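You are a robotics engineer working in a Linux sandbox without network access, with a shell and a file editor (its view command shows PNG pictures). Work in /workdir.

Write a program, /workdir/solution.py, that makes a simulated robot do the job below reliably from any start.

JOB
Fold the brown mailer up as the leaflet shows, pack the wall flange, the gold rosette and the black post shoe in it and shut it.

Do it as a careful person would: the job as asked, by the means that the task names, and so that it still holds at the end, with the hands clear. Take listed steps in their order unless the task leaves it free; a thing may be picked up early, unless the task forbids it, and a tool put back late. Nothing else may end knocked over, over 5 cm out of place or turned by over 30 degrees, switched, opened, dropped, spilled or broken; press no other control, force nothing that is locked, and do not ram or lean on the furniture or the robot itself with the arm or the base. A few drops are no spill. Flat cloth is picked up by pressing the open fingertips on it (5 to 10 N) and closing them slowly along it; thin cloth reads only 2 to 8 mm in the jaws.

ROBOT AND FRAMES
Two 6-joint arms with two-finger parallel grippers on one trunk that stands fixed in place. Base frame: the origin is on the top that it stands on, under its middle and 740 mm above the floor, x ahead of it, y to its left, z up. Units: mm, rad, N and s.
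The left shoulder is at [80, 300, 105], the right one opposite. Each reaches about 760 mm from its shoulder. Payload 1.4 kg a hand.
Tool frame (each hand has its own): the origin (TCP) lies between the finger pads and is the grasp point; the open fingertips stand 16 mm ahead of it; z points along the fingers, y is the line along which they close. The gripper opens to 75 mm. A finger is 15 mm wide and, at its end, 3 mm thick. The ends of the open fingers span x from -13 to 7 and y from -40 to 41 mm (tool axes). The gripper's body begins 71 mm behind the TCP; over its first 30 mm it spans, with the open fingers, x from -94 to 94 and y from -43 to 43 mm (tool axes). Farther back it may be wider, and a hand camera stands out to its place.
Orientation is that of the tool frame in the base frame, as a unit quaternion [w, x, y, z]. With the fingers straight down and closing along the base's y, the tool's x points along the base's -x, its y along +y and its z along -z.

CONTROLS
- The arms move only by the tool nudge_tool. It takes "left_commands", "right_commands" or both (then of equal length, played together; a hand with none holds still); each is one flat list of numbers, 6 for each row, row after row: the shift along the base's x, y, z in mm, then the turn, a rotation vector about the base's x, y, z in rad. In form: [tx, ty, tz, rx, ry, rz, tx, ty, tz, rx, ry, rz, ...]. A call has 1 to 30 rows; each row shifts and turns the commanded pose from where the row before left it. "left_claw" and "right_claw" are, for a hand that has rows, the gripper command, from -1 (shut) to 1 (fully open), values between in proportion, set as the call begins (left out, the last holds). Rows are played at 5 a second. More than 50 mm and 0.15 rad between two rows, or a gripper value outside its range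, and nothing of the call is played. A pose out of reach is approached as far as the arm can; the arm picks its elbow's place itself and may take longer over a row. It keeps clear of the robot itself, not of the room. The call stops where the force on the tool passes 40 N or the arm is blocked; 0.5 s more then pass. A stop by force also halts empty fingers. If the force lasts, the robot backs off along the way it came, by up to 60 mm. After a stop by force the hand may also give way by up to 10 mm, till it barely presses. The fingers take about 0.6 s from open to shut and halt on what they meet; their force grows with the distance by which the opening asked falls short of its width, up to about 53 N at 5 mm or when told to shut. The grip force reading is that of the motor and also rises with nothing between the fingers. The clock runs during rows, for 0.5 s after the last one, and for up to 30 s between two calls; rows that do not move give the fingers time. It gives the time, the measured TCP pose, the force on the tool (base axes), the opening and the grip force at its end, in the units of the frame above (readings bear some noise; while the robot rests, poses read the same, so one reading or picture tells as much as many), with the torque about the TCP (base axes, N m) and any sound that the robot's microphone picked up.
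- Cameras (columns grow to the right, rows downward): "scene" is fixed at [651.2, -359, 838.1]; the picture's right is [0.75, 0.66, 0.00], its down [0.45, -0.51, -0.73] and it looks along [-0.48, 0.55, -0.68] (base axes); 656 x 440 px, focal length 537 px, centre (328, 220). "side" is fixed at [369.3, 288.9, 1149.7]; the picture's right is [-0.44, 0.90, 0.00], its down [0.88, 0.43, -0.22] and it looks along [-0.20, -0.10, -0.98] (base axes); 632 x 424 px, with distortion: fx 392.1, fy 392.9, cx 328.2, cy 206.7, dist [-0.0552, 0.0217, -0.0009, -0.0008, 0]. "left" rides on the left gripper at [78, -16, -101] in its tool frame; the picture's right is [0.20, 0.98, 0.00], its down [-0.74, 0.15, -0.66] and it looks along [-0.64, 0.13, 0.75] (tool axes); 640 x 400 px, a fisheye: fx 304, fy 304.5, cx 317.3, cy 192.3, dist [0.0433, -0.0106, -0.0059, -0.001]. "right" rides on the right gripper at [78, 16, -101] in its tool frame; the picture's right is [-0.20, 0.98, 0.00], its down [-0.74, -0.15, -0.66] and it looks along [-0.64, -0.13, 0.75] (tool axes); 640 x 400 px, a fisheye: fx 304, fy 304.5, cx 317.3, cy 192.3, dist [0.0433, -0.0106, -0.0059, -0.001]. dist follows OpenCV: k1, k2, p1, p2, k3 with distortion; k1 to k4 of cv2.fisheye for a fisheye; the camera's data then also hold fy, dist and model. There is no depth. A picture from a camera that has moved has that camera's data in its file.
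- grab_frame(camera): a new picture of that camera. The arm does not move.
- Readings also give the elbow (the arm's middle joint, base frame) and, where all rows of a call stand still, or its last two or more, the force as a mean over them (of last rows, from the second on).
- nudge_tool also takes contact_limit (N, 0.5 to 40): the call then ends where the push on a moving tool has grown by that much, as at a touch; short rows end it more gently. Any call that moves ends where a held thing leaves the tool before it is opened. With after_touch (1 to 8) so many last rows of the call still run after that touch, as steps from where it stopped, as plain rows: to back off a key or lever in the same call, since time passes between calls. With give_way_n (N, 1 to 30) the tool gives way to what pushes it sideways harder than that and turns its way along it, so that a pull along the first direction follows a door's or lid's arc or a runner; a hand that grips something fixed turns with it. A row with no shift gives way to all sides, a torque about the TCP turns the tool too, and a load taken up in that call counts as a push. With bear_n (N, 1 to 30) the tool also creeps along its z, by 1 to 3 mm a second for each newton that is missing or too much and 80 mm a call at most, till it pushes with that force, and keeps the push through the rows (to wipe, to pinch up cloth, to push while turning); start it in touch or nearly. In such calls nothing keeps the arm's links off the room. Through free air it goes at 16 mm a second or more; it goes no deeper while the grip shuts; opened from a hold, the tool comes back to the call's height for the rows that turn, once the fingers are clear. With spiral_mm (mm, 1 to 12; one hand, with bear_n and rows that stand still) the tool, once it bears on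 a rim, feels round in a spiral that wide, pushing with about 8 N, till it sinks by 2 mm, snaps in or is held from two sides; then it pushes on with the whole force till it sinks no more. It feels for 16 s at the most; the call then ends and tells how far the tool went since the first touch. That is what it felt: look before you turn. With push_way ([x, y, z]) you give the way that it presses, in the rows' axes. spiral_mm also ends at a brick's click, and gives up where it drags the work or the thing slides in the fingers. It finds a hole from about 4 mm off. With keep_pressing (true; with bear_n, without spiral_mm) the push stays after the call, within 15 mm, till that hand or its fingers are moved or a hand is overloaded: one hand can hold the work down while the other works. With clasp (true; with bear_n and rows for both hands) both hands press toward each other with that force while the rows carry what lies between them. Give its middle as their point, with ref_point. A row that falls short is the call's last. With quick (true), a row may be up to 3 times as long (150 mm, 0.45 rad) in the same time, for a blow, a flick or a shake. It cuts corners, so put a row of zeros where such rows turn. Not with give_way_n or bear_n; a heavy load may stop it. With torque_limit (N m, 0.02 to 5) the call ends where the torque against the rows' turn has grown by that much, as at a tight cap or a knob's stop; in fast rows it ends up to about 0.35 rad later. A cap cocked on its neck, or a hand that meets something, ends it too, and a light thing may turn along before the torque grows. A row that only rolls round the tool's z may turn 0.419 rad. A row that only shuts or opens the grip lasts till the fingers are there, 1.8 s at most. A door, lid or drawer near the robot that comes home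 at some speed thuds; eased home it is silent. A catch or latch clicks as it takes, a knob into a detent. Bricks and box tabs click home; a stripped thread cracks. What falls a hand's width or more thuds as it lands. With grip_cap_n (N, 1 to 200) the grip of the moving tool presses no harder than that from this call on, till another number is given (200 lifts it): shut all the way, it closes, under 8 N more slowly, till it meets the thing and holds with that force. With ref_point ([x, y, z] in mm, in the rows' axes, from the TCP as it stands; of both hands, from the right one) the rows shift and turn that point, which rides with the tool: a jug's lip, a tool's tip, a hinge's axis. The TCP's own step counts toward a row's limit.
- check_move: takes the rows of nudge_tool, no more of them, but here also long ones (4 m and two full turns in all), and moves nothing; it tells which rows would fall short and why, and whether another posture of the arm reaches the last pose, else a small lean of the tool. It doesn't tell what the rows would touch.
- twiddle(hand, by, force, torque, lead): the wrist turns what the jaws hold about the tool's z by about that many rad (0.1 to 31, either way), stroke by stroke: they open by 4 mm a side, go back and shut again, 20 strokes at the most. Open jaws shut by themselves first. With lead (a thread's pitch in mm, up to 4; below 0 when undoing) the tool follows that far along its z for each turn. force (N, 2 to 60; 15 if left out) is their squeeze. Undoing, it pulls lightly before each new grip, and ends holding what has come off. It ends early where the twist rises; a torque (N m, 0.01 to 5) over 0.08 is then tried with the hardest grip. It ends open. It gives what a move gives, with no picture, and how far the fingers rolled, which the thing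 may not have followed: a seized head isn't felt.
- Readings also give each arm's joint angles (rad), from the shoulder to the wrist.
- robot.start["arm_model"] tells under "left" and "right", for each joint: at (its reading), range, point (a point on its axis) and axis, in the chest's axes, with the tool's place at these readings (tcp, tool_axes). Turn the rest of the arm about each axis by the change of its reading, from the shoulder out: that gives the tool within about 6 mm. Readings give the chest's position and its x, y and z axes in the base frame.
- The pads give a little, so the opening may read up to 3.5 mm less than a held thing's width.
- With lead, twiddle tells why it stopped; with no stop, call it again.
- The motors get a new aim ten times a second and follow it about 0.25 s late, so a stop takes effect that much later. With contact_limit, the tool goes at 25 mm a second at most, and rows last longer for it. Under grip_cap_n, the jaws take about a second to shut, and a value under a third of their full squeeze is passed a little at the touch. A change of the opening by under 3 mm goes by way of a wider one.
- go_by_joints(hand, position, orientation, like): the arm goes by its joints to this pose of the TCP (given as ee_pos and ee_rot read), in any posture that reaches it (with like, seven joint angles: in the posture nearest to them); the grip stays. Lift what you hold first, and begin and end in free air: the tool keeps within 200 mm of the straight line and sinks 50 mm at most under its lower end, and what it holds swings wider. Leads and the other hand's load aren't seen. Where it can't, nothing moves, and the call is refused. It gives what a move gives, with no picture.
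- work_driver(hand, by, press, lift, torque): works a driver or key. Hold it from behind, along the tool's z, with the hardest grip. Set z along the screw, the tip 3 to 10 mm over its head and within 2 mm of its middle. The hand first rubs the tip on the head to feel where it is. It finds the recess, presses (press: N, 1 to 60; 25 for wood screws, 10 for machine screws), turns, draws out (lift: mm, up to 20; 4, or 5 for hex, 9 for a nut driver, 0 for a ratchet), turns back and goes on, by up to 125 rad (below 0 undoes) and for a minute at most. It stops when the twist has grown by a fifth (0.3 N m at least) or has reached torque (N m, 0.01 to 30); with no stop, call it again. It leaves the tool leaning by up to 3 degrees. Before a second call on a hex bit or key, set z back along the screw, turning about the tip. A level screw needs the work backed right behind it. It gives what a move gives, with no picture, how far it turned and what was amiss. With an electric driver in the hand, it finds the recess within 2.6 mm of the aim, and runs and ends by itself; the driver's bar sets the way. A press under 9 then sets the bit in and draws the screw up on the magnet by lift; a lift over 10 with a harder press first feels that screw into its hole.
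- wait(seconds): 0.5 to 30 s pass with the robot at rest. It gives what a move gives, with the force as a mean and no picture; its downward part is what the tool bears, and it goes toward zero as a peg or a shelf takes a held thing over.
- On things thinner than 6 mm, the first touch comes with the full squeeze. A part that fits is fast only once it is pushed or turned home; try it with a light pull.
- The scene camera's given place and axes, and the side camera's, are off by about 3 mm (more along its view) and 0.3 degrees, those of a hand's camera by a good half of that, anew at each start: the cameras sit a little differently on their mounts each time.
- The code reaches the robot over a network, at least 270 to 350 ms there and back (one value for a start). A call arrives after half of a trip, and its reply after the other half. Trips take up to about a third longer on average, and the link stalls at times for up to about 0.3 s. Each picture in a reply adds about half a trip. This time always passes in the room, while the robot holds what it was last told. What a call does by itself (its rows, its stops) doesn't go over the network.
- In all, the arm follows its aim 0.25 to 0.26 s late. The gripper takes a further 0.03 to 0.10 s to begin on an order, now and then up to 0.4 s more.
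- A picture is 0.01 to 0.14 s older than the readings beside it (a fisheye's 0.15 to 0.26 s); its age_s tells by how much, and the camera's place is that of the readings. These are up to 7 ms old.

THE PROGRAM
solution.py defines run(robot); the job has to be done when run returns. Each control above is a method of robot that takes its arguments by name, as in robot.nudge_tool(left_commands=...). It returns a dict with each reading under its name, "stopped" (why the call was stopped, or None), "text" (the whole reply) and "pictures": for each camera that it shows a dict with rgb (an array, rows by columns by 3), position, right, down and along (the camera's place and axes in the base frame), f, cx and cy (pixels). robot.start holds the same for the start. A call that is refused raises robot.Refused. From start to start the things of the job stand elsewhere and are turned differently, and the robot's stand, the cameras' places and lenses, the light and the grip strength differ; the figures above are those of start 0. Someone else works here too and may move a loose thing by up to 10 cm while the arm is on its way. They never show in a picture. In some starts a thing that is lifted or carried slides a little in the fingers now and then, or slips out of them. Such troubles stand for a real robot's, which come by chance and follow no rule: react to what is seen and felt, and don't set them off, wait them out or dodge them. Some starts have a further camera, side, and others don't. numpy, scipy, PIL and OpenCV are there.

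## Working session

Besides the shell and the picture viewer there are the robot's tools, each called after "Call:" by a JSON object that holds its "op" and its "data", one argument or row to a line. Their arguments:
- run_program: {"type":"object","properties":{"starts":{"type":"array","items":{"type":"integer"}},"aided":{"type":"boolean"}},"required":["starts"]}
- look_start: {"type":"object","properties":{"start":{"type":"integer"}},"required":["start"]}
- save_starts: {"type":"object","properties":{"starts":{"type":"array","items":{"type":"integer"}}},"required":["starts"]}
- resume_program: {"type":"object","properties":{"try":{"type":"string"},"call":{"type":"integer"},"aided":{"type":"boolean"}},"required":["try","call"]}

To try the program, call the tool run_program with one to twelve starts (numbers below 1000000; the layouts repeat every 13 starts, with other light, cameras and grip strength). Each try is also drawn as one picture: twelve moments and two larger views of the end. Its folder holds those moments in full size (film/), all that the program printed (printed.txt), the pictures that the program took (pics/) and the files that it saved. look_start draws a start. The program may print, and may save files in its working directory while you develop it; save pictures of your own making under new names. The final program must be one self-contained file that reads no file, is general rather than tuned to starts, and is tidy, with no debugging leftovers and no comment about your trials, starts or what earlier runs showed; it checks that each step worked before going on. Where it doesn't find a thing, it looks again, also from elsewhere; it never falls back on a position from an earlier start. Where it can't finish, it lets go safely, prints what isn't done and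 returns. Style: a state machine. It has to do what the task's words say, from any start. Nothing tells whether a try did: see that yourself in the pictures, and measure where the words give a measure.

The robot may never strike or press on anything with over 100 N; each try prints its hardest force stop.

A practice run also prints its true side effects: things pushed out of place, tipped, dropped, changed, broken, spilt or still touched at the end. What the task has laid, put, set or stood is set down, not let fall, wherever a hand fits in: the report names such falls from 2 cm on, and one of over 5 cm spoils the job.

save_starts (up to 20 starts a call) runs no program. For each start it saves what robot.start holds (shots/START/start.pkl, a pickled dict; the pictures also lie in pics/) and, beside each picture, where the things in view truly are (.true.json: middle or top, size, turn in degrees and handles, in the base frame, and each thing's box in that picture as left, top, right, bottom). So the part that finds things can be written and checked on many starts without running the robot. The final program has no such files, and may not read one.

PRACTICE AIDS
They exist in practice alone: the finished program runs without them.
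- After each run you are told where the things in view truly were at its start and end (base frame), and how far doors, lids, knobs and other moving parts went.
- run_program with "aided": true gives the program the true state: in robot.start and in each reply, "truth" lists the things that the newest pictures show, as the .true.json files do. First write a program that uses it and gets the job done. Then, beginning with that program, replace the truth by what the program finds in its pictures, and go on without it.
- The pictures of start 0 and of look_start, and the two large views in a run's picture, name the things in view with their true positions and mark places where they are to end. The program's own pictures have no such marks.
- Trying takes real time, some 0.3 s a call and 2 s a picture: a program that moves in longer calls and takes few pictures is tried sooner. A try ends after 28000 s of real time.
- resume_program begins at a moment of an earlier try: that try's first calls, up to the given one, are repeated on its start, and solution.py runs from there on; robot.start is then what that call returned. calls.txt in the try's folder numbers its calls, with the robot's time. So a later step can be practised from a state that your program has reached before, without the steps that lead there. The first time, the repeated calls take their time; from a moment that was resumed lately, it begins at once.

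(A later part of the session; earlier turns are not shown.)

```bash
cd /workdir; cat src/m2_mailer.py src/m4_plan.py
```

```text
# -------------------------------------------------------------------------------------- mailer
# The mailer's own axes: the origin is under the middle of its base, y points to the lid, z up.

CARD = 3.0


@dataclass
class Panel:
    """A convex piece of the blank, hinged to its parent; out points from the hinge across the piece."""
    parent: str
    hinge: np.ndarray
    out: np.ndarray
    outline: np.ndarray

    def __post_init__(self):
        self.hinge, self.out = vec(*self.hinge, CARD / 2), vec(*self.out, 0)
        self.axis = cross(self.out, EZ)
        ring = np.array(self.outline, float)
        edges = np.roll(ring, -1, 0) - ring
        if (ring[:, 0] * edges[:, 1] - ring[:, 1] * edges[:, 0]).sum() < 0:
            ring = ring[::-1]
            edges = np.roll(ring, -1, 0) - ring
        self.outline = ring
        self.normals = edges[:, ::-1] * (1, -1) / norm(edges)[:, None]
        self.reach = (self.normals * ring).sum(1)

    def covers(self, point):
        return (self.normals @ point < self.reach).all()


def cut_blank():
    def strip(half, near, far):
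        return [(-half, near), (half, near), (half, far), (-half, far)]

    tuck = [(82.5, 237.3), (82.5, 281), (79.8, 291), (72.5, 298.3), (62.5, 301)]
    panels = {"base": Panel("", (0, 0), (0, 1), strip(98.2, -56.5, 56.5)),
              "front": Panel("base", (0, -56.5), (0, -1), strip(95, -56.5, -127)),
              "back": Panel("base", (0, 56.5), (0, 1), strip(95, 56.5, 127.5)),
              "lid": Panel("back", (0, 127.5), (0, 1), strip(87, 127.5, 237.3)),
              "tuck": Panel("lid", (0, 237.3), (0, 1), tuck + [(-x, y) for x, y in tuck[::-1]])}
    ear = np.array([(95, 59.5), (143, 59.5), (147, 63), (147, 108.5), (123, 123.5), (95, 125.5)])
    wing = np.array([(87, 130.5), (97, 132), (108, 136.5), (120, 144), (127, 150), (140, 165), (149, 177.5),
                     (149, 208), (87, 229.5)])
    for s in (1, -1):
        def side(parent, near, far, half_near, half_far):
            return Panel(parent, (s * near, 0), (s, 0), [(s * near, -half_near), (s * far, -half_far),
                                                         (s * far, half_far), (s * near, half_near)])

        panels["front ear", s] = Panel("front", (s * 95, -86), (s, 0), ear * (s, -1))
        panels["back ear", s] = Panel("back", (s * 95, 86), (s, 0), ear * (s, 1))
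        panels["wing", s] = Panel("lid", (s * 87, 193), (s, 0), wing * (s, 1))
        panels["outer", s] = side("base", 98.2, 169.2, 57.5, 57.5)
        panels["top", s] = side(("outer", s), 169.2, 176, 53, 53)
        panels["inner", s] = side(("top", s), 176, 245, 53, 48)
    return panels


PANELS = cut_blank()
HINGES = [name for name in PANELS if name != "base"]


def kind(name):
    return name if isinstance(name, str) else name[0]


def unfold(angles):
    """For each panel, the pose that takes it from the flat blank to where these hinge angles put it."""
    return panel_poses(tuple(angles[name] for name in HINGES))


@lru_cache(500)
def panel_poses(angles):
    poses = {"base": np.eye(4)}
    for name, angle in zip(HINGES, angles):
        panel = PANELS[name]
        poses[name] = poses[panel.parent] @ turn(panel.axis, angle, panel.hinge)
    return poses


def card_gap(angles, centres, radii, skip=()):
    """The least gap between spheres, given in the mailer's axes, and its panels."""
    points, gap = np.ascontiguousarray(centres.reshape(-1, 3).T), 1e6
    for name, pose in unfold(angles).items():
        if name not in skip:
            panel, local = PANELS[name], pose[:3, :3].T @ (points - pose[:3, 3:])
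            beyond = (panel.normals @ local[:2] - panel.reach[:, None]).max(0, initial=0)
            gap = np.minimum(gap, beyond ** 2 + (local[2] - CARD / 2) ** 2)
    return (np.sqrt(gap).reshape(centres.shape[:-1]) - radii).min(-1) - CARD / 2


def card_points(angles):
    """Points along all edges of the mailer, in its own axes."""
    points = []
    for name, pose in unfold(angles).items():
        ring = PANELS[name].outline
        for a, b in zip(ring, np.roll(ring, -1, 0)):
            n = int(norm(b - a) // 45) + 1
            points.append(carry(pose, along(vec(*a, CARD / 2), vec(*b, CARD / 2), np.arange(n) / n)))
    return np.vstack(points)


def side_wall(s):
    """The panels that make up a finished side wall."""
    return [(part, s) for part in ("outer", "top", "inner", "front ear", "back ear")]


def is_locked(angles, s):
    return angles["outer", s] > 80 and angles["top", s] + angles["inner", s] > 170


def free_hinges(angles):
    return [name for name in HINGES if not any(is_locked(angles, s) and name in side_wall(s) for s in (1, -1))]


def set_after(held):
    """The angle to which a crease springs back after being held at an angle."""
    return 0.63 * (held - 8)


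def held_for(rest):
    return rest / 0.63 + 8


# --------------------------------------------------------------------------------------- parts

@dataclass
class Part:
    """A round fitting whose outer wall is as high as rim."""
    width: float
    height: float
    rim: float
    circles: list       # the radius and height of its round edges
    berth: tuple        # where it goes in the mailer


FLANGE, ROSETTE, SHOE = "wall flange", "gold rosette", "black post shoe"
PARTS = {FLANGE: Part(54, 17, 10, [(27, 8), (21, 13), (12.5, 17)], (43, 21)),
         ROSETTE: Part(50, 17, 8, [(25, 6), (20, 9), (14, 12)], (-44, 22)),
         SHOE: Part(48, 16, 14, [(24, 14), (24, 3), (12, 16)], (0, -15))}
BOARD = vec(110, 260, 15)       # the board that they lie on, in a row


# ------------------------------------------------------------------------------------ planning

AMPLE = 25.0        # a margin (mm) beyond which more is no better
JOINT_EFFORT = vec(3, 3, 3, 2, 2, 1)
BASE_X = (40.0, 292.0)          # the mailer's base, and any card that is pressed on, is kept within this, on the table


@dataclass
class World:
    """What is known of the things of the job."""
    place: np.ndarray = None                    # the mailer's x, y and yaw
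    angles: dict = field(default_factory=lambda: dict.fromkeys(HINGES, 0.0))
    board: np.ndarray = None                    # the board's pose, if it has been seen
    parts: dict = field(default_factory=dict)   # the middle of each part's underside, as last seen
    free_x: tuple = (-190.0, 436.0)             # no leaflet stands between these

    @property
    def pose(self):
        return on_table(self.place)

    def holds(self, points):
        """Whether points are over the inside of the mailer."""
        return (np.abs(carry(inverse(self.pose), points)[..., :2]) < (88, 55)).all(-1)

    def spots(self, centre, reach, others):
        """Spots round centre on which a part may stand beside these others: on the table, on the board or in the mailer."""
        spots = centre * (1, 1, 0) + grid(*[np.arange(-half, half + 1, 6) for half in np.broadcast_to(reach, 2)], [0])
        on_board = self.board is None or block_gap(spots, self.board, BOARD / 2) < 0
        spots[:, 2] = np.where(self.holds(spots), CARD, BOARD[2] * on_board)
        for name in others:
            spots = spots[norm((spots - self.parts[name])[:, :2]) > 38]
        return spots

    def having(self, changes):
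        return {**self.angles, **changes}

    def room_gap(self, points, board=True):
        """The gap between points and the things round the free middle of the table."""
        x, z = points[..., 0], points[..., 2]
        gap = 0.85 * (np.minimum(self.free_x[1] - x, x - self.free_x[0]) + 0.55 * z)
        if board:
            gap = np.minimum(gap, z - 33 if self.board is None else block_gap(points, self.board, BOARD * (0.5, 0.5, 2.2)))
        return gap

    def head_room(self, places, angles):
        """How far the raised parts of the mailer, folded like this, are from everything at each of these places."""
        points = card_points(angles)
        points = carry(on_table(places), points[points[:, 2] > min(12, points[:, 2].max() - 1)])
        x, y, z = points[..., 0], points[..., 1], points[0, :, 2]
        pole = np.hypot(x, y) - np.interp(z, (48, 55, 85, 95), (48, 36, 36, 20))
        arms = np.hypot(x - 55, np.abs(y) - 300) - np.interp(z, (58, 75), (45, 62))
        return np.minimum.reduce([pole, arms, self.room_gap(points) + 5]).min(-1)

    def standing_room(self, places):
        """How freely the mailer stands at each of these places."""
        support = np.vstack([PANELS["base"].outline, (0, 56 + 50 * (self.angles["back"] < 30))])
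        base = carry(on_table(places), np.c_[support, np.zeros(5)])[..., 0]
        return np.minimum.reduce([self.head_room(places, self.angles),
                                  self.room_gap(carry(on_table(places), card_points(self.angles))).min(-1) + 5,
                                  np.minimum(BASE_X[1] - base, base - BASE_X[0]).min(-1) + AMPLE])


@dataclass
class Stroke:
    """One hand's way of doing its share of a step: the key poses, in the mailer's axes."""
    hand: str
    poses: np.ndarray
    merit: float            # the margin to the card and the table, less what speaks against this way
    how: dict


def stroke(hand, keys, touched=(), penalty=0.0, **how):
    """keys: the hand's pose, its opening and the hinge angles at some moments of the stroke."""
    gap = AMPLE
    for pose, opening, angles in keys:
        centres, radii = hand_spheres(hand, opening)
        centres, n = carry(pose, centres), 2 * len(FINGER)
        gap = min(gap, 12 + 2 * card_gap(angles, centres[:n], radii[:n], touched),
                  8 + card_gap(angles, centres[n:], radii[n:]), 12 + 2 * (centres[:, 2] - radii).min())
    return Stroke(hand, np.array([key[0] for key in keys]), gap - penalty, how)


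@dataclass
class Step:
    """Something to be done to the mailer: run(job, *strokes) does it, with one stroke out of each role."""
    name: str
    run: callable
    roles: list
    sweep: list             # hinge angles that the mailer goes through
    worth: float = 0.0
    outcome: dict = None    # the hinge angles with which the mailer must then get on to the station
    station: tuple = None


class Planner:
    def __init__(self, arms, world):
        self.arms, self.world = arms, world
        self.shunned = []       # hands and last poses of strokes that have failed

    def margins(self, way, places):
        """The arm's least margin over a stroke at each place, and its guarded points where that is above zero."""
        margin = np.full(len(places), -99.0)
        poses = on_table(places)[:, None] @ way.poses
        q, slack = backward(way.hand, poses)
        near = np.flatnonzero(np.minimum(slack, joint_margin(q)).min(-1) > -4)
        q, slack = self.arms[way.hand].solve(poses[near])
        links = forward(way.hand, q)
        if "press" in way.how:
            q = q + joint_torques(links, -np.outer(way.how["press"], EZ), links.pose[..., :3, 3]) / STIFFNESS
            links, slack = forward(way.hand, q), np.minimum(slack, joint_margin(q))
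        points = guarded_points(way.hand, links)
        margin[near] = np.minimum.reduce([3 * slack, body_gap(way.hand, links),
                                          self.world.room_gap(points, "part" not in way.how).min(-1) + 10]).min(-1)
        if "footing" in way.how:
            margin = np.minimum(margin, 15 + 2 * (BASE_X[1] - carry(on_table(places), way.how["footing"][None])[:, 0, 0]))
        for hand, pose in self.shunned:
            if hand == way.hand:
                alike = norm((poses[:, -1] - pose)[:, :3].reshape(-1, 12) * np.tile((150, 150, 150, 1), 3)) < 35
                margin[alike] = np.minimum(margin[alike], AMPLE) - 8
        return margin, dict(zip(near, points.astype(np.float32)))

    def rate(self, roles, places):
        """For each place of the mailer, the best score and the strokes that reach it: a worker's, then a holder's."""
        scores, points, ways = [], [], []
        for role in roles:
            ways.append([way for way in role if way.merit > 0])
            rated = [self.margins(way, places) for way in ways[-1]]
            points.append([p for _, p in rated])
            scores.append(np.array([np.minimum(np.minimum(m, AMPLE), way.merit) + 0.1 * way.merit + 0.02 * np.minimum(m, 60)
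                                    for way, (m, _) in zip(ways[-1], rated)]).reshape(-1, len(places)))
        best, chosen = np.zeros(len(places)), [None] * len(places)
        if not all(ways):
            return best, chosen
        for i in np.flatnonzero(np.min([score.max(0) for score in scores], 0) > 0):
            ranks = [[k for k in np.argsort(-score[:, i]) if score[k, i] > 0] for score in scores]
            for k in ranks[0][:12]:
                own = scores[0][k, i]
                if own <= best[i]:
                    break
                if len(roles) == 1:
                    best[i], chosen[i] = own, [ways[0][k]]
                    continue
                helpers = [m for m in ranks[1] if ways[1][m].hand != ways[0][k].hand][:30]
                if helpers:
                    worker, holders = points[0][k][i], np.array([points[1][m][i][-1:] for m in helpers])
                    uncrossed = SIGN[ways[0][k].hand] * (worker[..., 0, 1] - holders[..., 0, 1]) - 50
                    apart = np.minimum(arms_gap(worker, holders) + 12, uncrossed).min(-1)
                    team = np.minimum(np.minimum(own, scores[1][helpers, i]), apart) + 0.01 * np.minimum(apart, 80)
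                    if team.max() > best[i]:
                        best[i], chosen[i] = team.max(), [ways[0][k], ways[1][helpers[team.argmax()]]]
        return best, chosen

    def choose(self, steps, slide=True):
        """The best of these steps at the best place: the step, its strokes and the slides that lead there."""
        floor = Floor(self, sliding_holds(self.world) if slide else [])
        cells = np.argwhere((floor.effort < 1e5) & ((floor.room > 5) | (floor.effort == 0)))
        best, onward = (-np.inf, None, None, []), {}
        for step in steps:
            effort = floor.effort + (155 if step.station is None else 45) * (floor.effort > 0)
            if step.station is not None:
                key = tuple(step.outcome.values())
                if key not in onward:
                    later = replace(self.world, angles=step.outcome)
                    onward[key] = np.minimum(Floor(Planner(self.arms, later), sliding_holds(later), step.station).effort, 250)
                effort = effort + onward[key]
            effort = effort[tuple(cells.T)]
            for batch in np.split(np.argsort(effort), range(1, len(cells), 150)):
                batch = batch[22 + step.worth - 0.08 * effort[batch] > best[0]]
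                if not len(batch):
                    break
                places = floor.grid[tuple(cells[batch].T)]
                room = np.min([self.world.head_room(places, angles) for angles in step.sweep], 0)
                batch, places, room = batch[room > 3], places[room > 3], room[room > 3]
                if len(batch):
                    scores, chosen = self.rate(step.roles, places)
                    scores = np.minimum(scores, room + 10)
                    values = np.where(scores > 5, np.minimum(scores, 20 + scores / 15) + step.worth - 0.08 * effort[batch], -np.inf)
                    if values.max() > best[0]:
                        best = (values.max(), step, chosen[values.argmax()], floor.legs(tuple(cells[batch[values.argmax()]])))
        return best[1:]

    def way_to(self, station):
        """The slides that bring the mailer as near to a station as there is room for; none if it is about there."""
        def distance(places):
            off = places - station
            return norm(np.stack([off[..., 0], 0.6 * off[..., 1], 2 * wrap(off[..., 2])], -1))

        floor = Floor(self, sliding_holds(self.world))
        cost = distance(floor.grid) + 0.05 * floor.effort + 4 * np.maximum(15 - floor.room, 0) + 10 * (floor.effort > 0)
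        cell = np.unravel_index(cost.argmin(), cost.shape)
        legs = floor.legs(cell)
        if legs and distance(floor.grid[cell]) < 20 and self.world.standing_room(vec(*station)[None])[0] > 12:
            legs[-1] = (legs[-1][0], np.vstack([legs[-1][1], station]))
        return legs

    def free_margin(self, hand, q, card=True):
        """The margin of the arm at these joint angles to everything that it should not touch."""
        arm, other = self.arms[hand], self.arms[OTHER[hand]]
        read = forward(hand, q)
        centres, radii = arm_spheres(hand, arm.links(q), arm.opening, arm.loaded)
        gaps = [3 * joint_margin(q) + 5, body_gap(hand, read) + 5,
                arms_gap(guarded_points(hand, read), guarded_points(other.hand, forward(other.hand, other.q))) + 5,
                (self.world.room_gap(centres) - radii).min(-1), (centres[..., 2] - radii).min(-1) - 15]
        if card and self.world.place is not None:
            local = (centres - self.world.pose[:3, 3]) @ self.world.pose[:3, :3]
            gaps.append(card_gap(self.world.angles, local, radii) - 8)
        return np.minimum.reduce(gaps)

    def vantage(self, hand, mount, points, unlike=(), steep=25):
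        """A pose of the hand from which its camera, at mount, has a good view of points, unlike those at other joint angles."""
        arm, rng = self.arms[hand], np.random.default_rng(len(unlike))
        heading, slope, roll = np.radians(rng.uniform((0, steep, -70), (360, 85, 70), (6000, 3))).T
        axes = rotation(EZ, heading) @ rotation(EX, -np.pi / 2 - slope) @ rotation(EZ, roll)
        eye = points.mean(0) + rng.normal(0, 35, (6000, 3)) - rng.uniform(220, 420, (6000, 1)) * axes[..., 2]
        cameras = frame(axes @ rotation(EX, -0.25), eye)
        q, margin = arm.solve(cameras @ inverse(mount))
        q, cameras = (values[(margin > 6) & (np.abs(q[:, 0]) < 1.4)] for values in (q, cameras))
        local = carry(inverse(cameras), points)
        side, up = np.degrees(np.arctan2(local[..., :2], local[..., 2:])).T
        value = ((np.abs(side) < 52) & (up > -34) & (up < 8)).mean(0) * (300 / norm(local).mean(-1)) ** 0.5
        value = value * np.minimum(0.2 - cameras[:, 2, 2], 1) - 0.015 * norm((q - arm.q) * JOINT_EFFORT)
        if len(unlike):
            value += 0.25 * np.minimum(norm(q[:, None] - np.array(unlike)).min(-1), 1.5)
        for batch in np.array_split(np.argsort(-value), len(value) // 60 + 1):
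            free = batch[self.free_margin(hand, q[batch]) > 18] if len(batch) else []
            if len(free):
                return arm.links(q[free[0]]).pose
        return None

    def route(self, hand, goal):
        """Joint angles to pass through on a free way to goal."""
        start = self.arms[hand].q
        ends = np.minimum(self.free_margin(hand, np.array([start, goal])) - 2, AMPLE)

        def rating(stops):
            legs = np.concatenate([along(a, b, np.arange(1, 15) / 14) for a, b in zip(stops, stops[1:])], -2)
            travelled = np.cumsum(norm(np.diff(legs, axis=-2, prepend=start + 0 * legs[..., :1, :]) * JOINT_EFFORT), -1)
            wanted = np.minimum(np.minimum(ends[0] + 30 * travelled, ends[1] + 30 * (travelled[..., -1:] - travelled)), 18)
            return np.minimum((self.free_margin(hand, legs) - wanted).min(-1), 0) - travelled[..., -1]

        rng = np.random.default_rng(0)
        best, stops = rating([start, goal]), []
        direct = norm((goal - start) * JOINT_EFFORT)
        for spread in (0.15, 0.3, 0.5, 0.2, 0.1):
            if best > -1.3 * direct - 1.5:
                break
            centre = stops or [start + (goal - start) / 3, goal - (goal - start) / 3]
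            vias = [c + rng.normal(0, spread, (120, 6)) for c in centre]
            ratings = rating([start + 0 * vias[0], *vias, goal + 0 * vias[0]])
            if ratings.max() > best:
                best, stops = ratings.max(), [via[ratings.argmax()] for via in vias]
        return stops + [goal]


class Floor:
    """The places to which the mailer can be slid by the given holds, and the effort of getting there from origin."""
    REGRIP = 14.0

    def __init__(self, planner, holds, origin=None):
        world = planner.world
        spans = ((100, 270, 18), (-330, 330, 33), (0, 0, 0))
        axes = [now + step * np.arange(min(np.ceil((low - now) / step), 0), max((high - now) // step, 0) + 1)
                for now, (low, high, step) in zip(world.place[:2], spans)] + [world.place[2] + 12.0 * np.arange(30)]
        self.grid = np.stack(np.meshgrid(*axes, indexing="ij"), -1)
        self.holds = [hold for hold in holds if hold.merit > 0]
        places = self.grid.reshape(-1, 3)
        self.room = world.standing_room(places).reshape(self.grid.shape[:3])
        off = self.grid - (world.place if origin is None else origin)
        off = norm(off[..., :2]) + np.abs(wrap(off[..., 2])) + (0 if origin is None else 100 * (self.room < 5))
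        self.start = np.unravel_index(off.argmin(), off.shape)
        free = np.flatnonzero(self.room > min(4, self.room[self.start] - 1))
        margin = np.full((len(self.holds), len(places)), -99.0)
        for row, hold in zip(margin, self.holds):
            row[free] = np.minimum(planner.margins(hold, places[free])[0], hold.merit + 8)
        margin = margin.reshape(-1, *self.room.shape)
        self.toll = np.where(margin > 3, 0.4 * np.maximum(20 - margin, 0) + 0.3 * np.maximum(15 - self.room, 0), 1e6)
        self.moves = [(m, norm(vec(*m) * (0.5, 0.9, 1))) for m in itertools.product((-1, 0, 1), repeat=3) if any(m)]
        self.cost = np.full(margin.shape, 1e6)
        self.effort = np.full(self.room.shape, 1e6)
        self.effort[self.start] = 0
        for _ in range(120):
            cost = np.minimum(self.cost, self.effort + self.REGRIP + 3 * self.toll)
            padded = np.pad(np.pad(cost, ((0, 0), (1, 1), (1, 1), (0, 0)), constant_values=1e6), ((0, 0),) * 3 + ((1, 1),), "wrap")
            for (i, j, k), length in self.moves:
                beside = padded[:, 1 + i:, 1 + j:, 1 + k:][:, :cost.shape[1], :cost.shape[2], :cost.shape[3]]
                cost = np.minimum(cost, beside + length + self.toll)
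            if not self.holds or (cost >= self.cost).all():
                break
            self.cost, self.effort = cost, np.minimum(self.effort, cost.min(0))

    def legs(self, goal):
        """The holds, each with its list of places, that take the mailer to the grid's cell goal."""
        legs, cell = [], goal
        while cell != self.start:
            h = self.cost[(slice(None), *cell)].argmin()
            cost, path = self.cost[h], [cell]
            while cost[cell] < self.effort[cell] + self.REGRIP + 3 * self.toll[h][cell] - 1e-6:
                cells = [((cell[0] + i, cell[1] + j, (cell[2] + k) % cost.shape[2]), length) for (i, j, k), length in self.moves
                         if 0 <= cell[0] + i < cost.shape[0] and 0 <= cell[1] + j < cost.shape[1]]
                cell = min(cells, key=lambda c: cost[c[0]] + c[1])[0]
                path.insert(0, cell)
            legs.insert(0, (self.holds[h], np.array([self.grid[c] for c in path])))
        return legs
```

```bash
cd /workdir; sed -n 1,400p src/m6_ops.py
```

```text
# ------------------------------------------------------------------------------- folding steps

LID_STATION = (130, 0, -90)         # where the back wall is best raised
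MAIN_STATION = (225, 0, -90)        # and where both hands reach all of the mailer
UPRIGHT = 93.0      # where a long wall stops, with its ears on the base
FLAP_LENGTH = {"front": 70.5, "back ear": 52.0, "front ear": 52.0, "inner": 69.0}
FLAP_SPOTS = {"front": (-78, -45, 45, 78), "back ear": (0,), "inner": (0,)}     # along the hinge


def backed(pose, distance):
    """The hand drawn back along its fingers."""
    return pose @ shift((0, 0, -distance))


def raised(pose, height):
    return shift(height * EZ) @ pose


def flap_angle(angles, name):
    """The slope of a flap that lies on the table; an inner wall hangs on three creases."""
    if kind(name) == "inner":
        return sum(angles[part, name[1]] for part in ("outer", "top", "inner"))
    return angles[name]


def approach(job, way, opening, needed=slice(None)):
    """Take the hand to where a stroke begins and look at the mailer once more from there."""
    body, hand, planned = job.body, way.hand, job.world.pose @ way.poses
    job.latest = (hand, planned[-1])
    job.undo.append(partial(withdraw, job, hand))
    body.travel(hand, planned[0], opening)
    job.eyes.confirm(hand)
    poses = job.world.pose @ way.poses
    moved = norm((poses - planned)[:, :3, 3]).max()
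    if moved > 25:
        raise Setback("the mailer is not where it was")
    if moved > 6:
        body.move(hand, poses[0])
    pushes = [Push(pose, -press * EZ) for pose, press in zip(poses, way.how.get("press", [0] * len(poses)))]
    if not body.can_reach(hand, pushes[needed]):
        raise Setback("the stroke is out of reach")
    return poses


def withdraw(job, hand):
    """Let go of the card, wherever the hand is, and get clear of it."""
    body, arm = job.body, job.body.arms[hand]
    if body.planner.free_margin(hand, arm.q) < 10:
        body.play({hand: [arm.q]})
        if not arm.loaded:
            body.grip({hand: max(arm.opening + 12, 30)})
        back_off(job, hand)


def back_off(job, hand, *path):
    """Leave the card along a path; with none, or if that is out of reach, by the freest of a few short ways."""
    body, arm = job.body, job.body.arms[hand]

    def merit(path):
        q, margin = arm.solve(path)
        return body.planner.free_margin(hand, q).sum() + min(30 * margin.min(), 0)

    def short_ways():
        pose = arm.pose
        outward = (pose - job.world.pose)[:3, 3] * (1, 1, 0)
        back, outward = -pose[:3, 2], outward / norm(outward)
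        paths = [shift(np.outer((15, 30, 50), way / norm(way))) @ pose @ turn(EY, tilt * np.arange(1, 4) / 3)
                 for way in (back, EZ, back + EZ, outward + EZ, outward + 3 * back, outward + back) for tilt in (0, 15, -15)]
        yield from sorted(paths, key=merit, reverse=True)[:5]

    for way in itertools.chain([path] if path and arm.solve(np.array(path))[1].min() > -1 else [], short_ways()):
        with suppress(Setback):
            body.move(hand, *way, step=25)
            return
        if body.planner.free_margin(hand, arm.q) > 10:
            return
    raise Setback("the hand cannot get clear of the card")


def prise_step(world, name):
    """One fingertip presses on the crease, the other nips the flap's edge, and the hand rolls over."""
    panel, span = PANELS[name], FLAP_LENGTH[kind(name)] * cos(flap_angle(world.angles, name))
    opening = min(75.0, span + 15)
    inset = np.clip(opening - span - 5, 1, 5)
    ways = []
    for hand, spot, side, tilt, roll in itertools.product(HANDS, FLAP_SPOTS[kind(name)], (1, -1), (0, 15, 30), (46, 40, 34)):
        pivot = panel.hinge + spot * panel.axis - inset * panel.out + CARD / 2 * EZ
        level = hand_at(pivot + opening / 2 * panel.out, EZ, side * panel.axis, tilt)
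        keys = [(raised(level, 45), opening, world.angles)]
        keys += [(turn(panel.axis, a, pivot) @ level, opening, world.having({name: world.angles[name] + a})) for a in (0, roll)]
        ways.append(stroke(hand, keys, (name, panel.parent, "base"), (46 - roll) / 2 + tilt / 8, press=(0, 25, 25), footing=pivot,
                           name=name, level=level, pivot=pivot, opening=opening, span=span, roll=roll))
    return Step(f"prise up the {kind(name)}", prise, [ways], [world.having({name: a}) for a in (20, 50)],
                -12 * (flap_angle(world.angles, name) > 12))


def prise(job, way):
    name, level, pivot, opening, span = (way.how[key] for key in ("name", "level", "pivot", "opening", "span"))
    approach(job, way, opening)
    body, arm, box, panel, hand = job.body, job.body.arms[way.hand], job.world.pose, PANELS[name], way.hand
    inward = -np.sign(level[:3, 1] @ panel.out)
    force = -25 * EZ - 2 * box[:3, :3] @ panel.out
    bolder = min(job.failures, 2)
    down = shift(1.5 * bolder * panel.out) @ turn(panel.axis, -3.5 - bolder, pivot) @ level
    down = raised(down, body.touch_down(hand, box @ down))
    body.move(hand, Push(box @ down, force, 0.45 * inward * opening * EY), step=12)
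    down = shift((span / 2 - 2 - (down[:3, 3] - panel.hinge) @ panel.out) * panel.out) @ down
    body.move(hand, *[Push(box @ down, force, 0.45 * inward * span * EY)] * 4, opening=span - 4, grip_cap_n=25)
    body.grip({hand: 0}, 16)
    if arm.opening < span - 12:
        body.move(hand, box @ down, box @ raised(down, 30), opening=opening)
        raise Setback("the fingertip missed the flap's edge")
    pivot = down[:3, 3] - span / 2 * panel.out
    rolled = [box @ turn(panel.axis, a + bolder, pivot) @ down for a in np.linspace(7, way.how["roll"] + 3.3, 8)]
    body.play({hand: [body.aim_for(hand, Push(pose, share * force, inward * span / 2 * EY))
                      for pose, share in zip(rolled, np.linspace(1, 0.55, 8))]})
    body.wait(4)
    body.move(hand, *[Push(rolled[-1], -12 * EZ, inward * span / 2 * EY)] * 2, rolled[-1], opening=span + 10, grip_cap_n=60)
    job.world.angles[name] = set_after(job.world.angles[name] + way.how["roll"])
    back_off(job, hand, backed(rolled[-1], 15), raised(backed(rolled[-1], 30), 25))


def hold_on(name, point, heading, side):
    """The hand on the flat blank with a point of a panel between its pads and its wrist off along heading."""
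    panel = PANELS[name]
    up = cos(heading) * panel.out + sin(heading) * panel.axis
    return hand_at(panel.hinge + point[0] * panel.out + point[1] * panel.axis, up, side * cross(up, EZ))


def clasping(hand, name, hold, states, opening=24.0, approach=45.0, touched=(), penalty=0.0, **how):
    """A stroke in which the hand takes a panel between its pads and leads it through these hinge angles."""
    poses = [unfold(angles)[name] @ hold for angles in states]
    keys = [(backed(poses[0], approach), opening, states[0]), (poses[0], opening, states[0])]
    keys += [(pose, 3.0, angles) for pose, angles in zip(poses[1:], states[1:])]
    return stroke(hand, keys, (name, *touched), penalty, name=name, hold=hold, opening=opening, approach=approach, **how)


def flap_holds(name, overlap):
    """Ways to hold a flap that stands up from the table, with how far the hand is tilted."""
    depth = FLAP_LENGTH[kind(name)] - overlap
    return [(hold_on(name, (depth, spot), 0, side) @ turn(EY, -tilt), tilt)
            for spot in FLAP_SPOTS[kind(name)] for side in (1, -1) for tilt in (0, 15, 30)]


def crease_step(world, name, rest):
    """Take a raised flap between the pads and bend it so far that it springs back to rest, or part of that way."""
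    panel, length, slope = PANELS[name], FLAP_LENGTH[kind(name)], world.angles[name]
    ways = []
    for (askew, penalty), part in itertools.product(((0, 0), (14, 0), (26, 0), (36, 3), (45, 10)), (False, True)):
        first, last = slope + askew, 108 if part else held_for(rest)
        overlap = min(26, (length * sin(slope) - 6) / sin(first))
        if not 42 < first < 100 or overlap < 8 or (part and slope > 52):
            continue
        opening = overlap * np.tan(np.radians(askew)) + 19
        edge = [length * (cos(a) * panel.out + sin(a) * EZ) for a in (slope, first)]
        inward = cos(first) * EZ - sin(first) * panel.out
        offset = shift(edge[0] - edge[1] + (opening / 2 - 9) * inward)
        states = [world.having({name: a}) for a in (first, (first + last) / 2, last)]
        for hand, (hold, tilt) in itertools.product(HANDS, flap_holds(name, overlap)):
            poses = [unfold(angles)[name] @ hold for angles in states]
            keys = [(backed(offset @ poses[0], 40), opening, world.angles), (offset @ poses[0], opening, world.angles)]
            keys += [(pose, CARD, angles) for pose, angles in zip(poses, states)]
            ways.append(stroke(hand, keys, (name,), penalty + 7 * part + tilt / 8, name=name, hold=hold,
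                               opening=opening, first=first, last=last))
    return Step(f"fold the {kind(name)}", crease, [ways], [world.having({name: a}) for a in (slope, 60, 100, 140)], 2)


def crease(job, way):
    body, world, hand = job.body, job.world, way.hand
    name, hold, last = way.how["name"], way.how["hold"], way.how["last"]
    astride, goal = approach(job, way, way.how["opening"])[1:3]
    get_round(job, hand, astride)
    body.move(hand, *blend(astride, goal, 4), opening=0, grip_cap_n=60)
    if body.arms[hand].opening > CARD:
        body.squeeze(hand)
    check_pads(job, hand, CARD)
    world.angles[name] = way.how["first"]
    lead(job, hand, name, hold, {name: last}, press=8 if name == "front" else 3.5)
    body.wait(5)
    lead(job, hand, name, hold, {name: set_after(last)})
    if name == "front" and last > 120:      # the side flaps have bent the ears back
        world.angles.update({("front ear", s): -20.0 for s in (1, -1)})
    let_go(job, hand)


def get_round(job, hand, pose):
    """Bring the open fingers in on both sides of a piece of card."""
    job.body.move(hand, pose, step=20)
    if (pose - job.body.arms[hand].pose)[:3, 3] @ pose[:3, 2] > 8:
        raise Setback("a fingertip has landed on the card's edge")


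def pinch(job, hand, thickness, force=60):
    """Close the pads, lightly at first."""
    job.body.grip({hand: 0}, 15)
    job.body.squeeze(hand, force)
    check_pads(job, hand, thickness)


def check_pads(job, hand, thickness):
    if abs(job.body.arms[hand].opening + 0.7 - thickness) > 1.0 + thickness / 6:
        let_go(job, hand, 25 + thickness)
        raise Setback("the card is not between the pads")


def lead(job, hand, name, hold, goal, press=0.0, **options):
    """Lead the held panel to other hinge angles."""
    world = job.world
    steps = int(max(abs(goal[k] - world.angles[k]) for k in goal) // 8) + 1
    states = [world.having({k: world.angles[k] + (a - world.angles[k]) * (i + 1) / steps for k, a in goal.items()})
              for i in range(steps)]
    job.body.move(hand, *[Push(world.pose @ unfold(a)[name] @ hold, -press * EZ) for a in states], **options)
    world.angles.update(goal)


def let_go(job, hand, opening=26.0, distance=45.0):
    body = job.body
    body.grip({hand: opening})
    pose = body.arms[hand].pose
    back_off(job, hand, backed(pose, distance / 2), backed(pose, distance))


# ------------------------------------------------------------------------ holding and sliding

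def wall_holds(world, s, **how):
    """Ways to take a finished side wall, three layers thick, from above."""
    ways = []
    for hand, y, camera, tilt in itertools.product(HANDS, (-15, 10), (-EY, EY), (0, 20, 35, 50)):
        pose = hand_at(vec(s * 95, y, 44), EZ, camera, tilt * -camera[1])
        keys = [(backed(pose, 45), 36, world.angles), (pose, 36, world.angles)]
        ways.append(stroke(hand, keys, side_wall(s), tilt / 20, opening=36.0, thickness=10.0, **how))
    return ways


def sliding_holds(world):
    """Ways to take hold of something that stands up from the mailer, to slide it by.

    A flap is held a little farther folded than it stands, since any bending back takes set out of its crease."""
    angles, ways = world.angles, []
    for s in (1, -1):
        if is_locked(angles, s):
            ways += wall_holds(world, s)
    if ways:
        return ways
    for name in ["front"] + [("back ear", s) for s in (1, -1) if angles["back"] < 8]:
        if 55 < angles[name] < 105:
            ways += [clasping(hand, name, hold, [world.having({name: angles[name] + 4})], penalty=tilt / 8, thickness=CARD)
                     for hand in HANDS for hold, tilt in flap_holds(name, 26)]
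    return ways


def take_hold(job, way):
    """Close the pads on an upright wall; returns the hand's pose in the mailer's axes."""
    body, world, hand = job.body, job.world, way.hand
    hold = approach(job, way, way.how["opening"])[-1]
    get_round(job, hand, hold)
    pinch(job, hand, way.how["thickness"], 40)
    pose = body.arms[hand].pose
    world.place[:2] += ((pose - hold)[:3, 3] @ hold[:3, 1]) * hold[:2, 1]
    return way.poses[-1]


def slide(path, job, way):
    """Slide the mailer through the places of a path."""
    hold = take_hold(job, way)
    path = path.copy()
    path[:, 2] = np.unwrap(path[:, 2], period=360)
    path[1:-1] = (path[:-2] + 2 * path[1:-1] + path[2:]) / 4
    job.body.move(way.hand, *[Push(on_table(place) @ hold, -0.5 * EZ) for place in path[1:]], step=18)
    job.world.place = (path[-1] + (0, 0, wrap(path[-1, 2]) - path[-1, 2]))
    let_go(job, way.hand, way.how["opening"])


def pressing_ways(world, s):
    """Ways to pin the blank to the table with the open fingertips, on the flap of one side."""
    spots = [(("outer", s), 140)] + [(("inner", s), x) for x in (185, 215)]
    ways = []
    for hand, (name, x), heading, tilt in itertools.product(HANDS, spots, range(0, 360, 45), (0, 25)):
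        if unfold(world.angles)[name][2, 2] > cos(4):
            pose = hand_at(vec(s * x, 0, CARD), EZ, vec(cos(heading), sin(heading), 0), tilt)
            keys = [(raised(pose, 60), 50, world.angles), (pose, 50, world.angles)]
            ways.append(stroke(hand, keys, [(part, s) for part in ("outer", "top", "inner")], tilt / 8,
                               press=(0, 18), footing=pose[:3, 3]))
    return ways


def press_down(job, way):
    pose = approach(job, way, 50)[1]
    job.body.move(way.hand, Push(raised(pose, job.body.touch_down(way.hand, pose)), -18 * EZ), step=15)


def lift_off(job, way):
    pose = job.body.arms[way.hand].pose
    job.body.move(way.hand, pose, raised(pose, 15), raised(pose, 60), step=20)


# --------------------------------------------------------------------------- ears and back wall

def front_ear_step(world, s, rest):
    """Take a front ear from above and swing it in, all the way or, where the wrist runs out, part of it."""
    name, ways = ("front ear", s), []
    first = world.angles[name]
    for hand, side, tilt, last in itertools.product(HANDS, (1, -1), (0, 8, 15, 30), (80, 100, held_for(rest))):
        part = last < 120
        if not (part and first > 25):
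            hold = hold_on(name, (34, s * 10), s * (90 - tilt), side)
            states = [world.having({name: a}) for a in np.linspace(first, last, 5)]
            ways.append(clasping(hand, name, hold, states, penalty=5 * part + 2 * (last < 90), last=last, thickness=CARD))
    sweep = [world.having({name: a}) for a in (first, 45, 90)]
    return Step("fold in a front ear", fold_front_ear, [ways, pressing_ways(world, -s)], sweep, 2 * (first > 25))


def clasp(job, way):
    """Close the pads on a panel as it stands; returns the hold in the panel's axes."""
    get_round(job, way.hand, approach(job, way, way.how["opening"])[1])
    pinch(job, way.hand, CARD)
    return way.how["hold"]


def fold_front_ear(job, way, holder):
    name, last = way.how["name"], way.how["last"]
    press_down(job, holder)
    hold = clasp(job, way)
    lead(job, way.hand, name, hold, {name: last})
    job.body.wait(5)
    lead(job, way.hand, name, hold, {name: set_after(last)})
    let_go(job, way.hand)
    lift_off(job, holder)


def back_wall_ways(world, sides, swings, spots, press):
    """Take a folded back ear from above. The hand swings the wall up by it until it leans clear of the lid;
    from there, pressing the ear down levers the wall upright while the ear turns between the pads.

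    A spot on the ear is given by how far it is out from the wall and up from the wall's crease."""
    ways, first = [], world.angles["back"]
    for hand, s, side, lean, swing, (out, up) in itertools.product(HANDS, sides, (1, -1), (38, 44, 52), swings, spots):
        name, middle = ("back ear", s), min(first + swing, UPRIGHT)

        def key(back, leaning):
            angles = world.having({name: 90, "back": back})
            return unfold(angles)[name] @ backed(hold_on(name, (out, s * (29.5 - up)), s * (leaning - back), side), -10), CARD, angles

        keys = [key(back, lean - middle + back) for back in np.linspace(first, middle, 3)]
        keys += [key(back, lean) for back in np.linspace(middle, UPRIGHT, 3)[1:]]
        keys[:1] = [(backed(keys[0][0], away), 24, keys[0][2]) for away in (50, 0)]
        if out * sin(middle) - up * cos(middle) > 13:
            ways.append(stroke(hand, keys, (name,), (UPRIGHT - middle) / 10, press=[0, 0, 8, 8, press, press], name=name,
                               hold=inverse(unfold(keys[-1][2])[name]) @ keys[-1][0], opening=24.0, lean=lean, swing=swing, up=up))
    return ways


def back_wall_step(world):
    sweep = [world.having({"back": a}) for a in (8, 30, 92)]
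    return Step("raise the back wall", raise_back_wall, [back_wall_ways(world, (1, -1), (50, 60, 70), ((42, 24), (41, 35), (38, 46)), 14)], sweep)


def swing_back_wall(job, way):
    body, hand = job.body, way.hand
    clasp(job, way)
    poses = job.world.pose @ way.poses
    legs = [[Push(pose, -press * EZ) for pose in blend(a, b, 3)] for a, b, press in zip(poses[1:], poses[2:], way.how["press"][2:])]
    body.move(hand, *legs[0], *legs[1])
    body.grip({hand: 0}, 16)
    body.move(hand, *legs[2], *legs[3], legs[3][-1], step=15)
    job.world.angles.update({way.how["name"]: 90, "back": UPRIGHT})


def raise_back_wall(job, way):
    swing_back_wall(job, way)
    job.body.wait(7)
    job.body.squeeze(way.hand)
    ease_back_wall(job, way)
    let_go(job, way.hand)


def ease_back_wall(job, way):
    """Lead the wall back to where it rests: let go, it would snap back and tip the mailer over."""
    lead(job, way.hand, way.how["name"], way.how["hold"], {"back": 47}, press=2)


# ---------------------------------------------------------------------------------- side walls

def side_hand(s, x, z, lean, tilt, opening):
    """The hand across a side wall with its inner fingertip at x, z; it leans out and tilts to the front."""
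    up, across = vec(s * sin(lean), 0, cos(lean)), vec(s * cos(lean), 0, -sin(lean))
    return hand_at(vec(s * x, np.interp(x, (160, 220), (16, 38)), z) + opening / 2 * across, up, -EY, tilt)


def roll_in_step(world, s):
    """Scoop the flap up with shut fingers, open them across it and fold the inner wall down between them;
    then squeeze its tabs over the base and press them into their slots with the palm."""
    upright, tilt = world.having({"back": 87}), 40
    scoop = world.angles["outer", s] < 25
    ways = []
    for hand, low, high, early in itertools.product(HANDS, (45, 30), (45, 35, 25), (0, 15, 30) if scoop else (0,)):
        # (x, z, lean, tilt, opening) of the hand; (outer wall, inner wall's slope) that go with it
        course = [((268, 50, low, early, 0), (0, 20)), ((252, 6, low, early, 0), (0, 20)),
```

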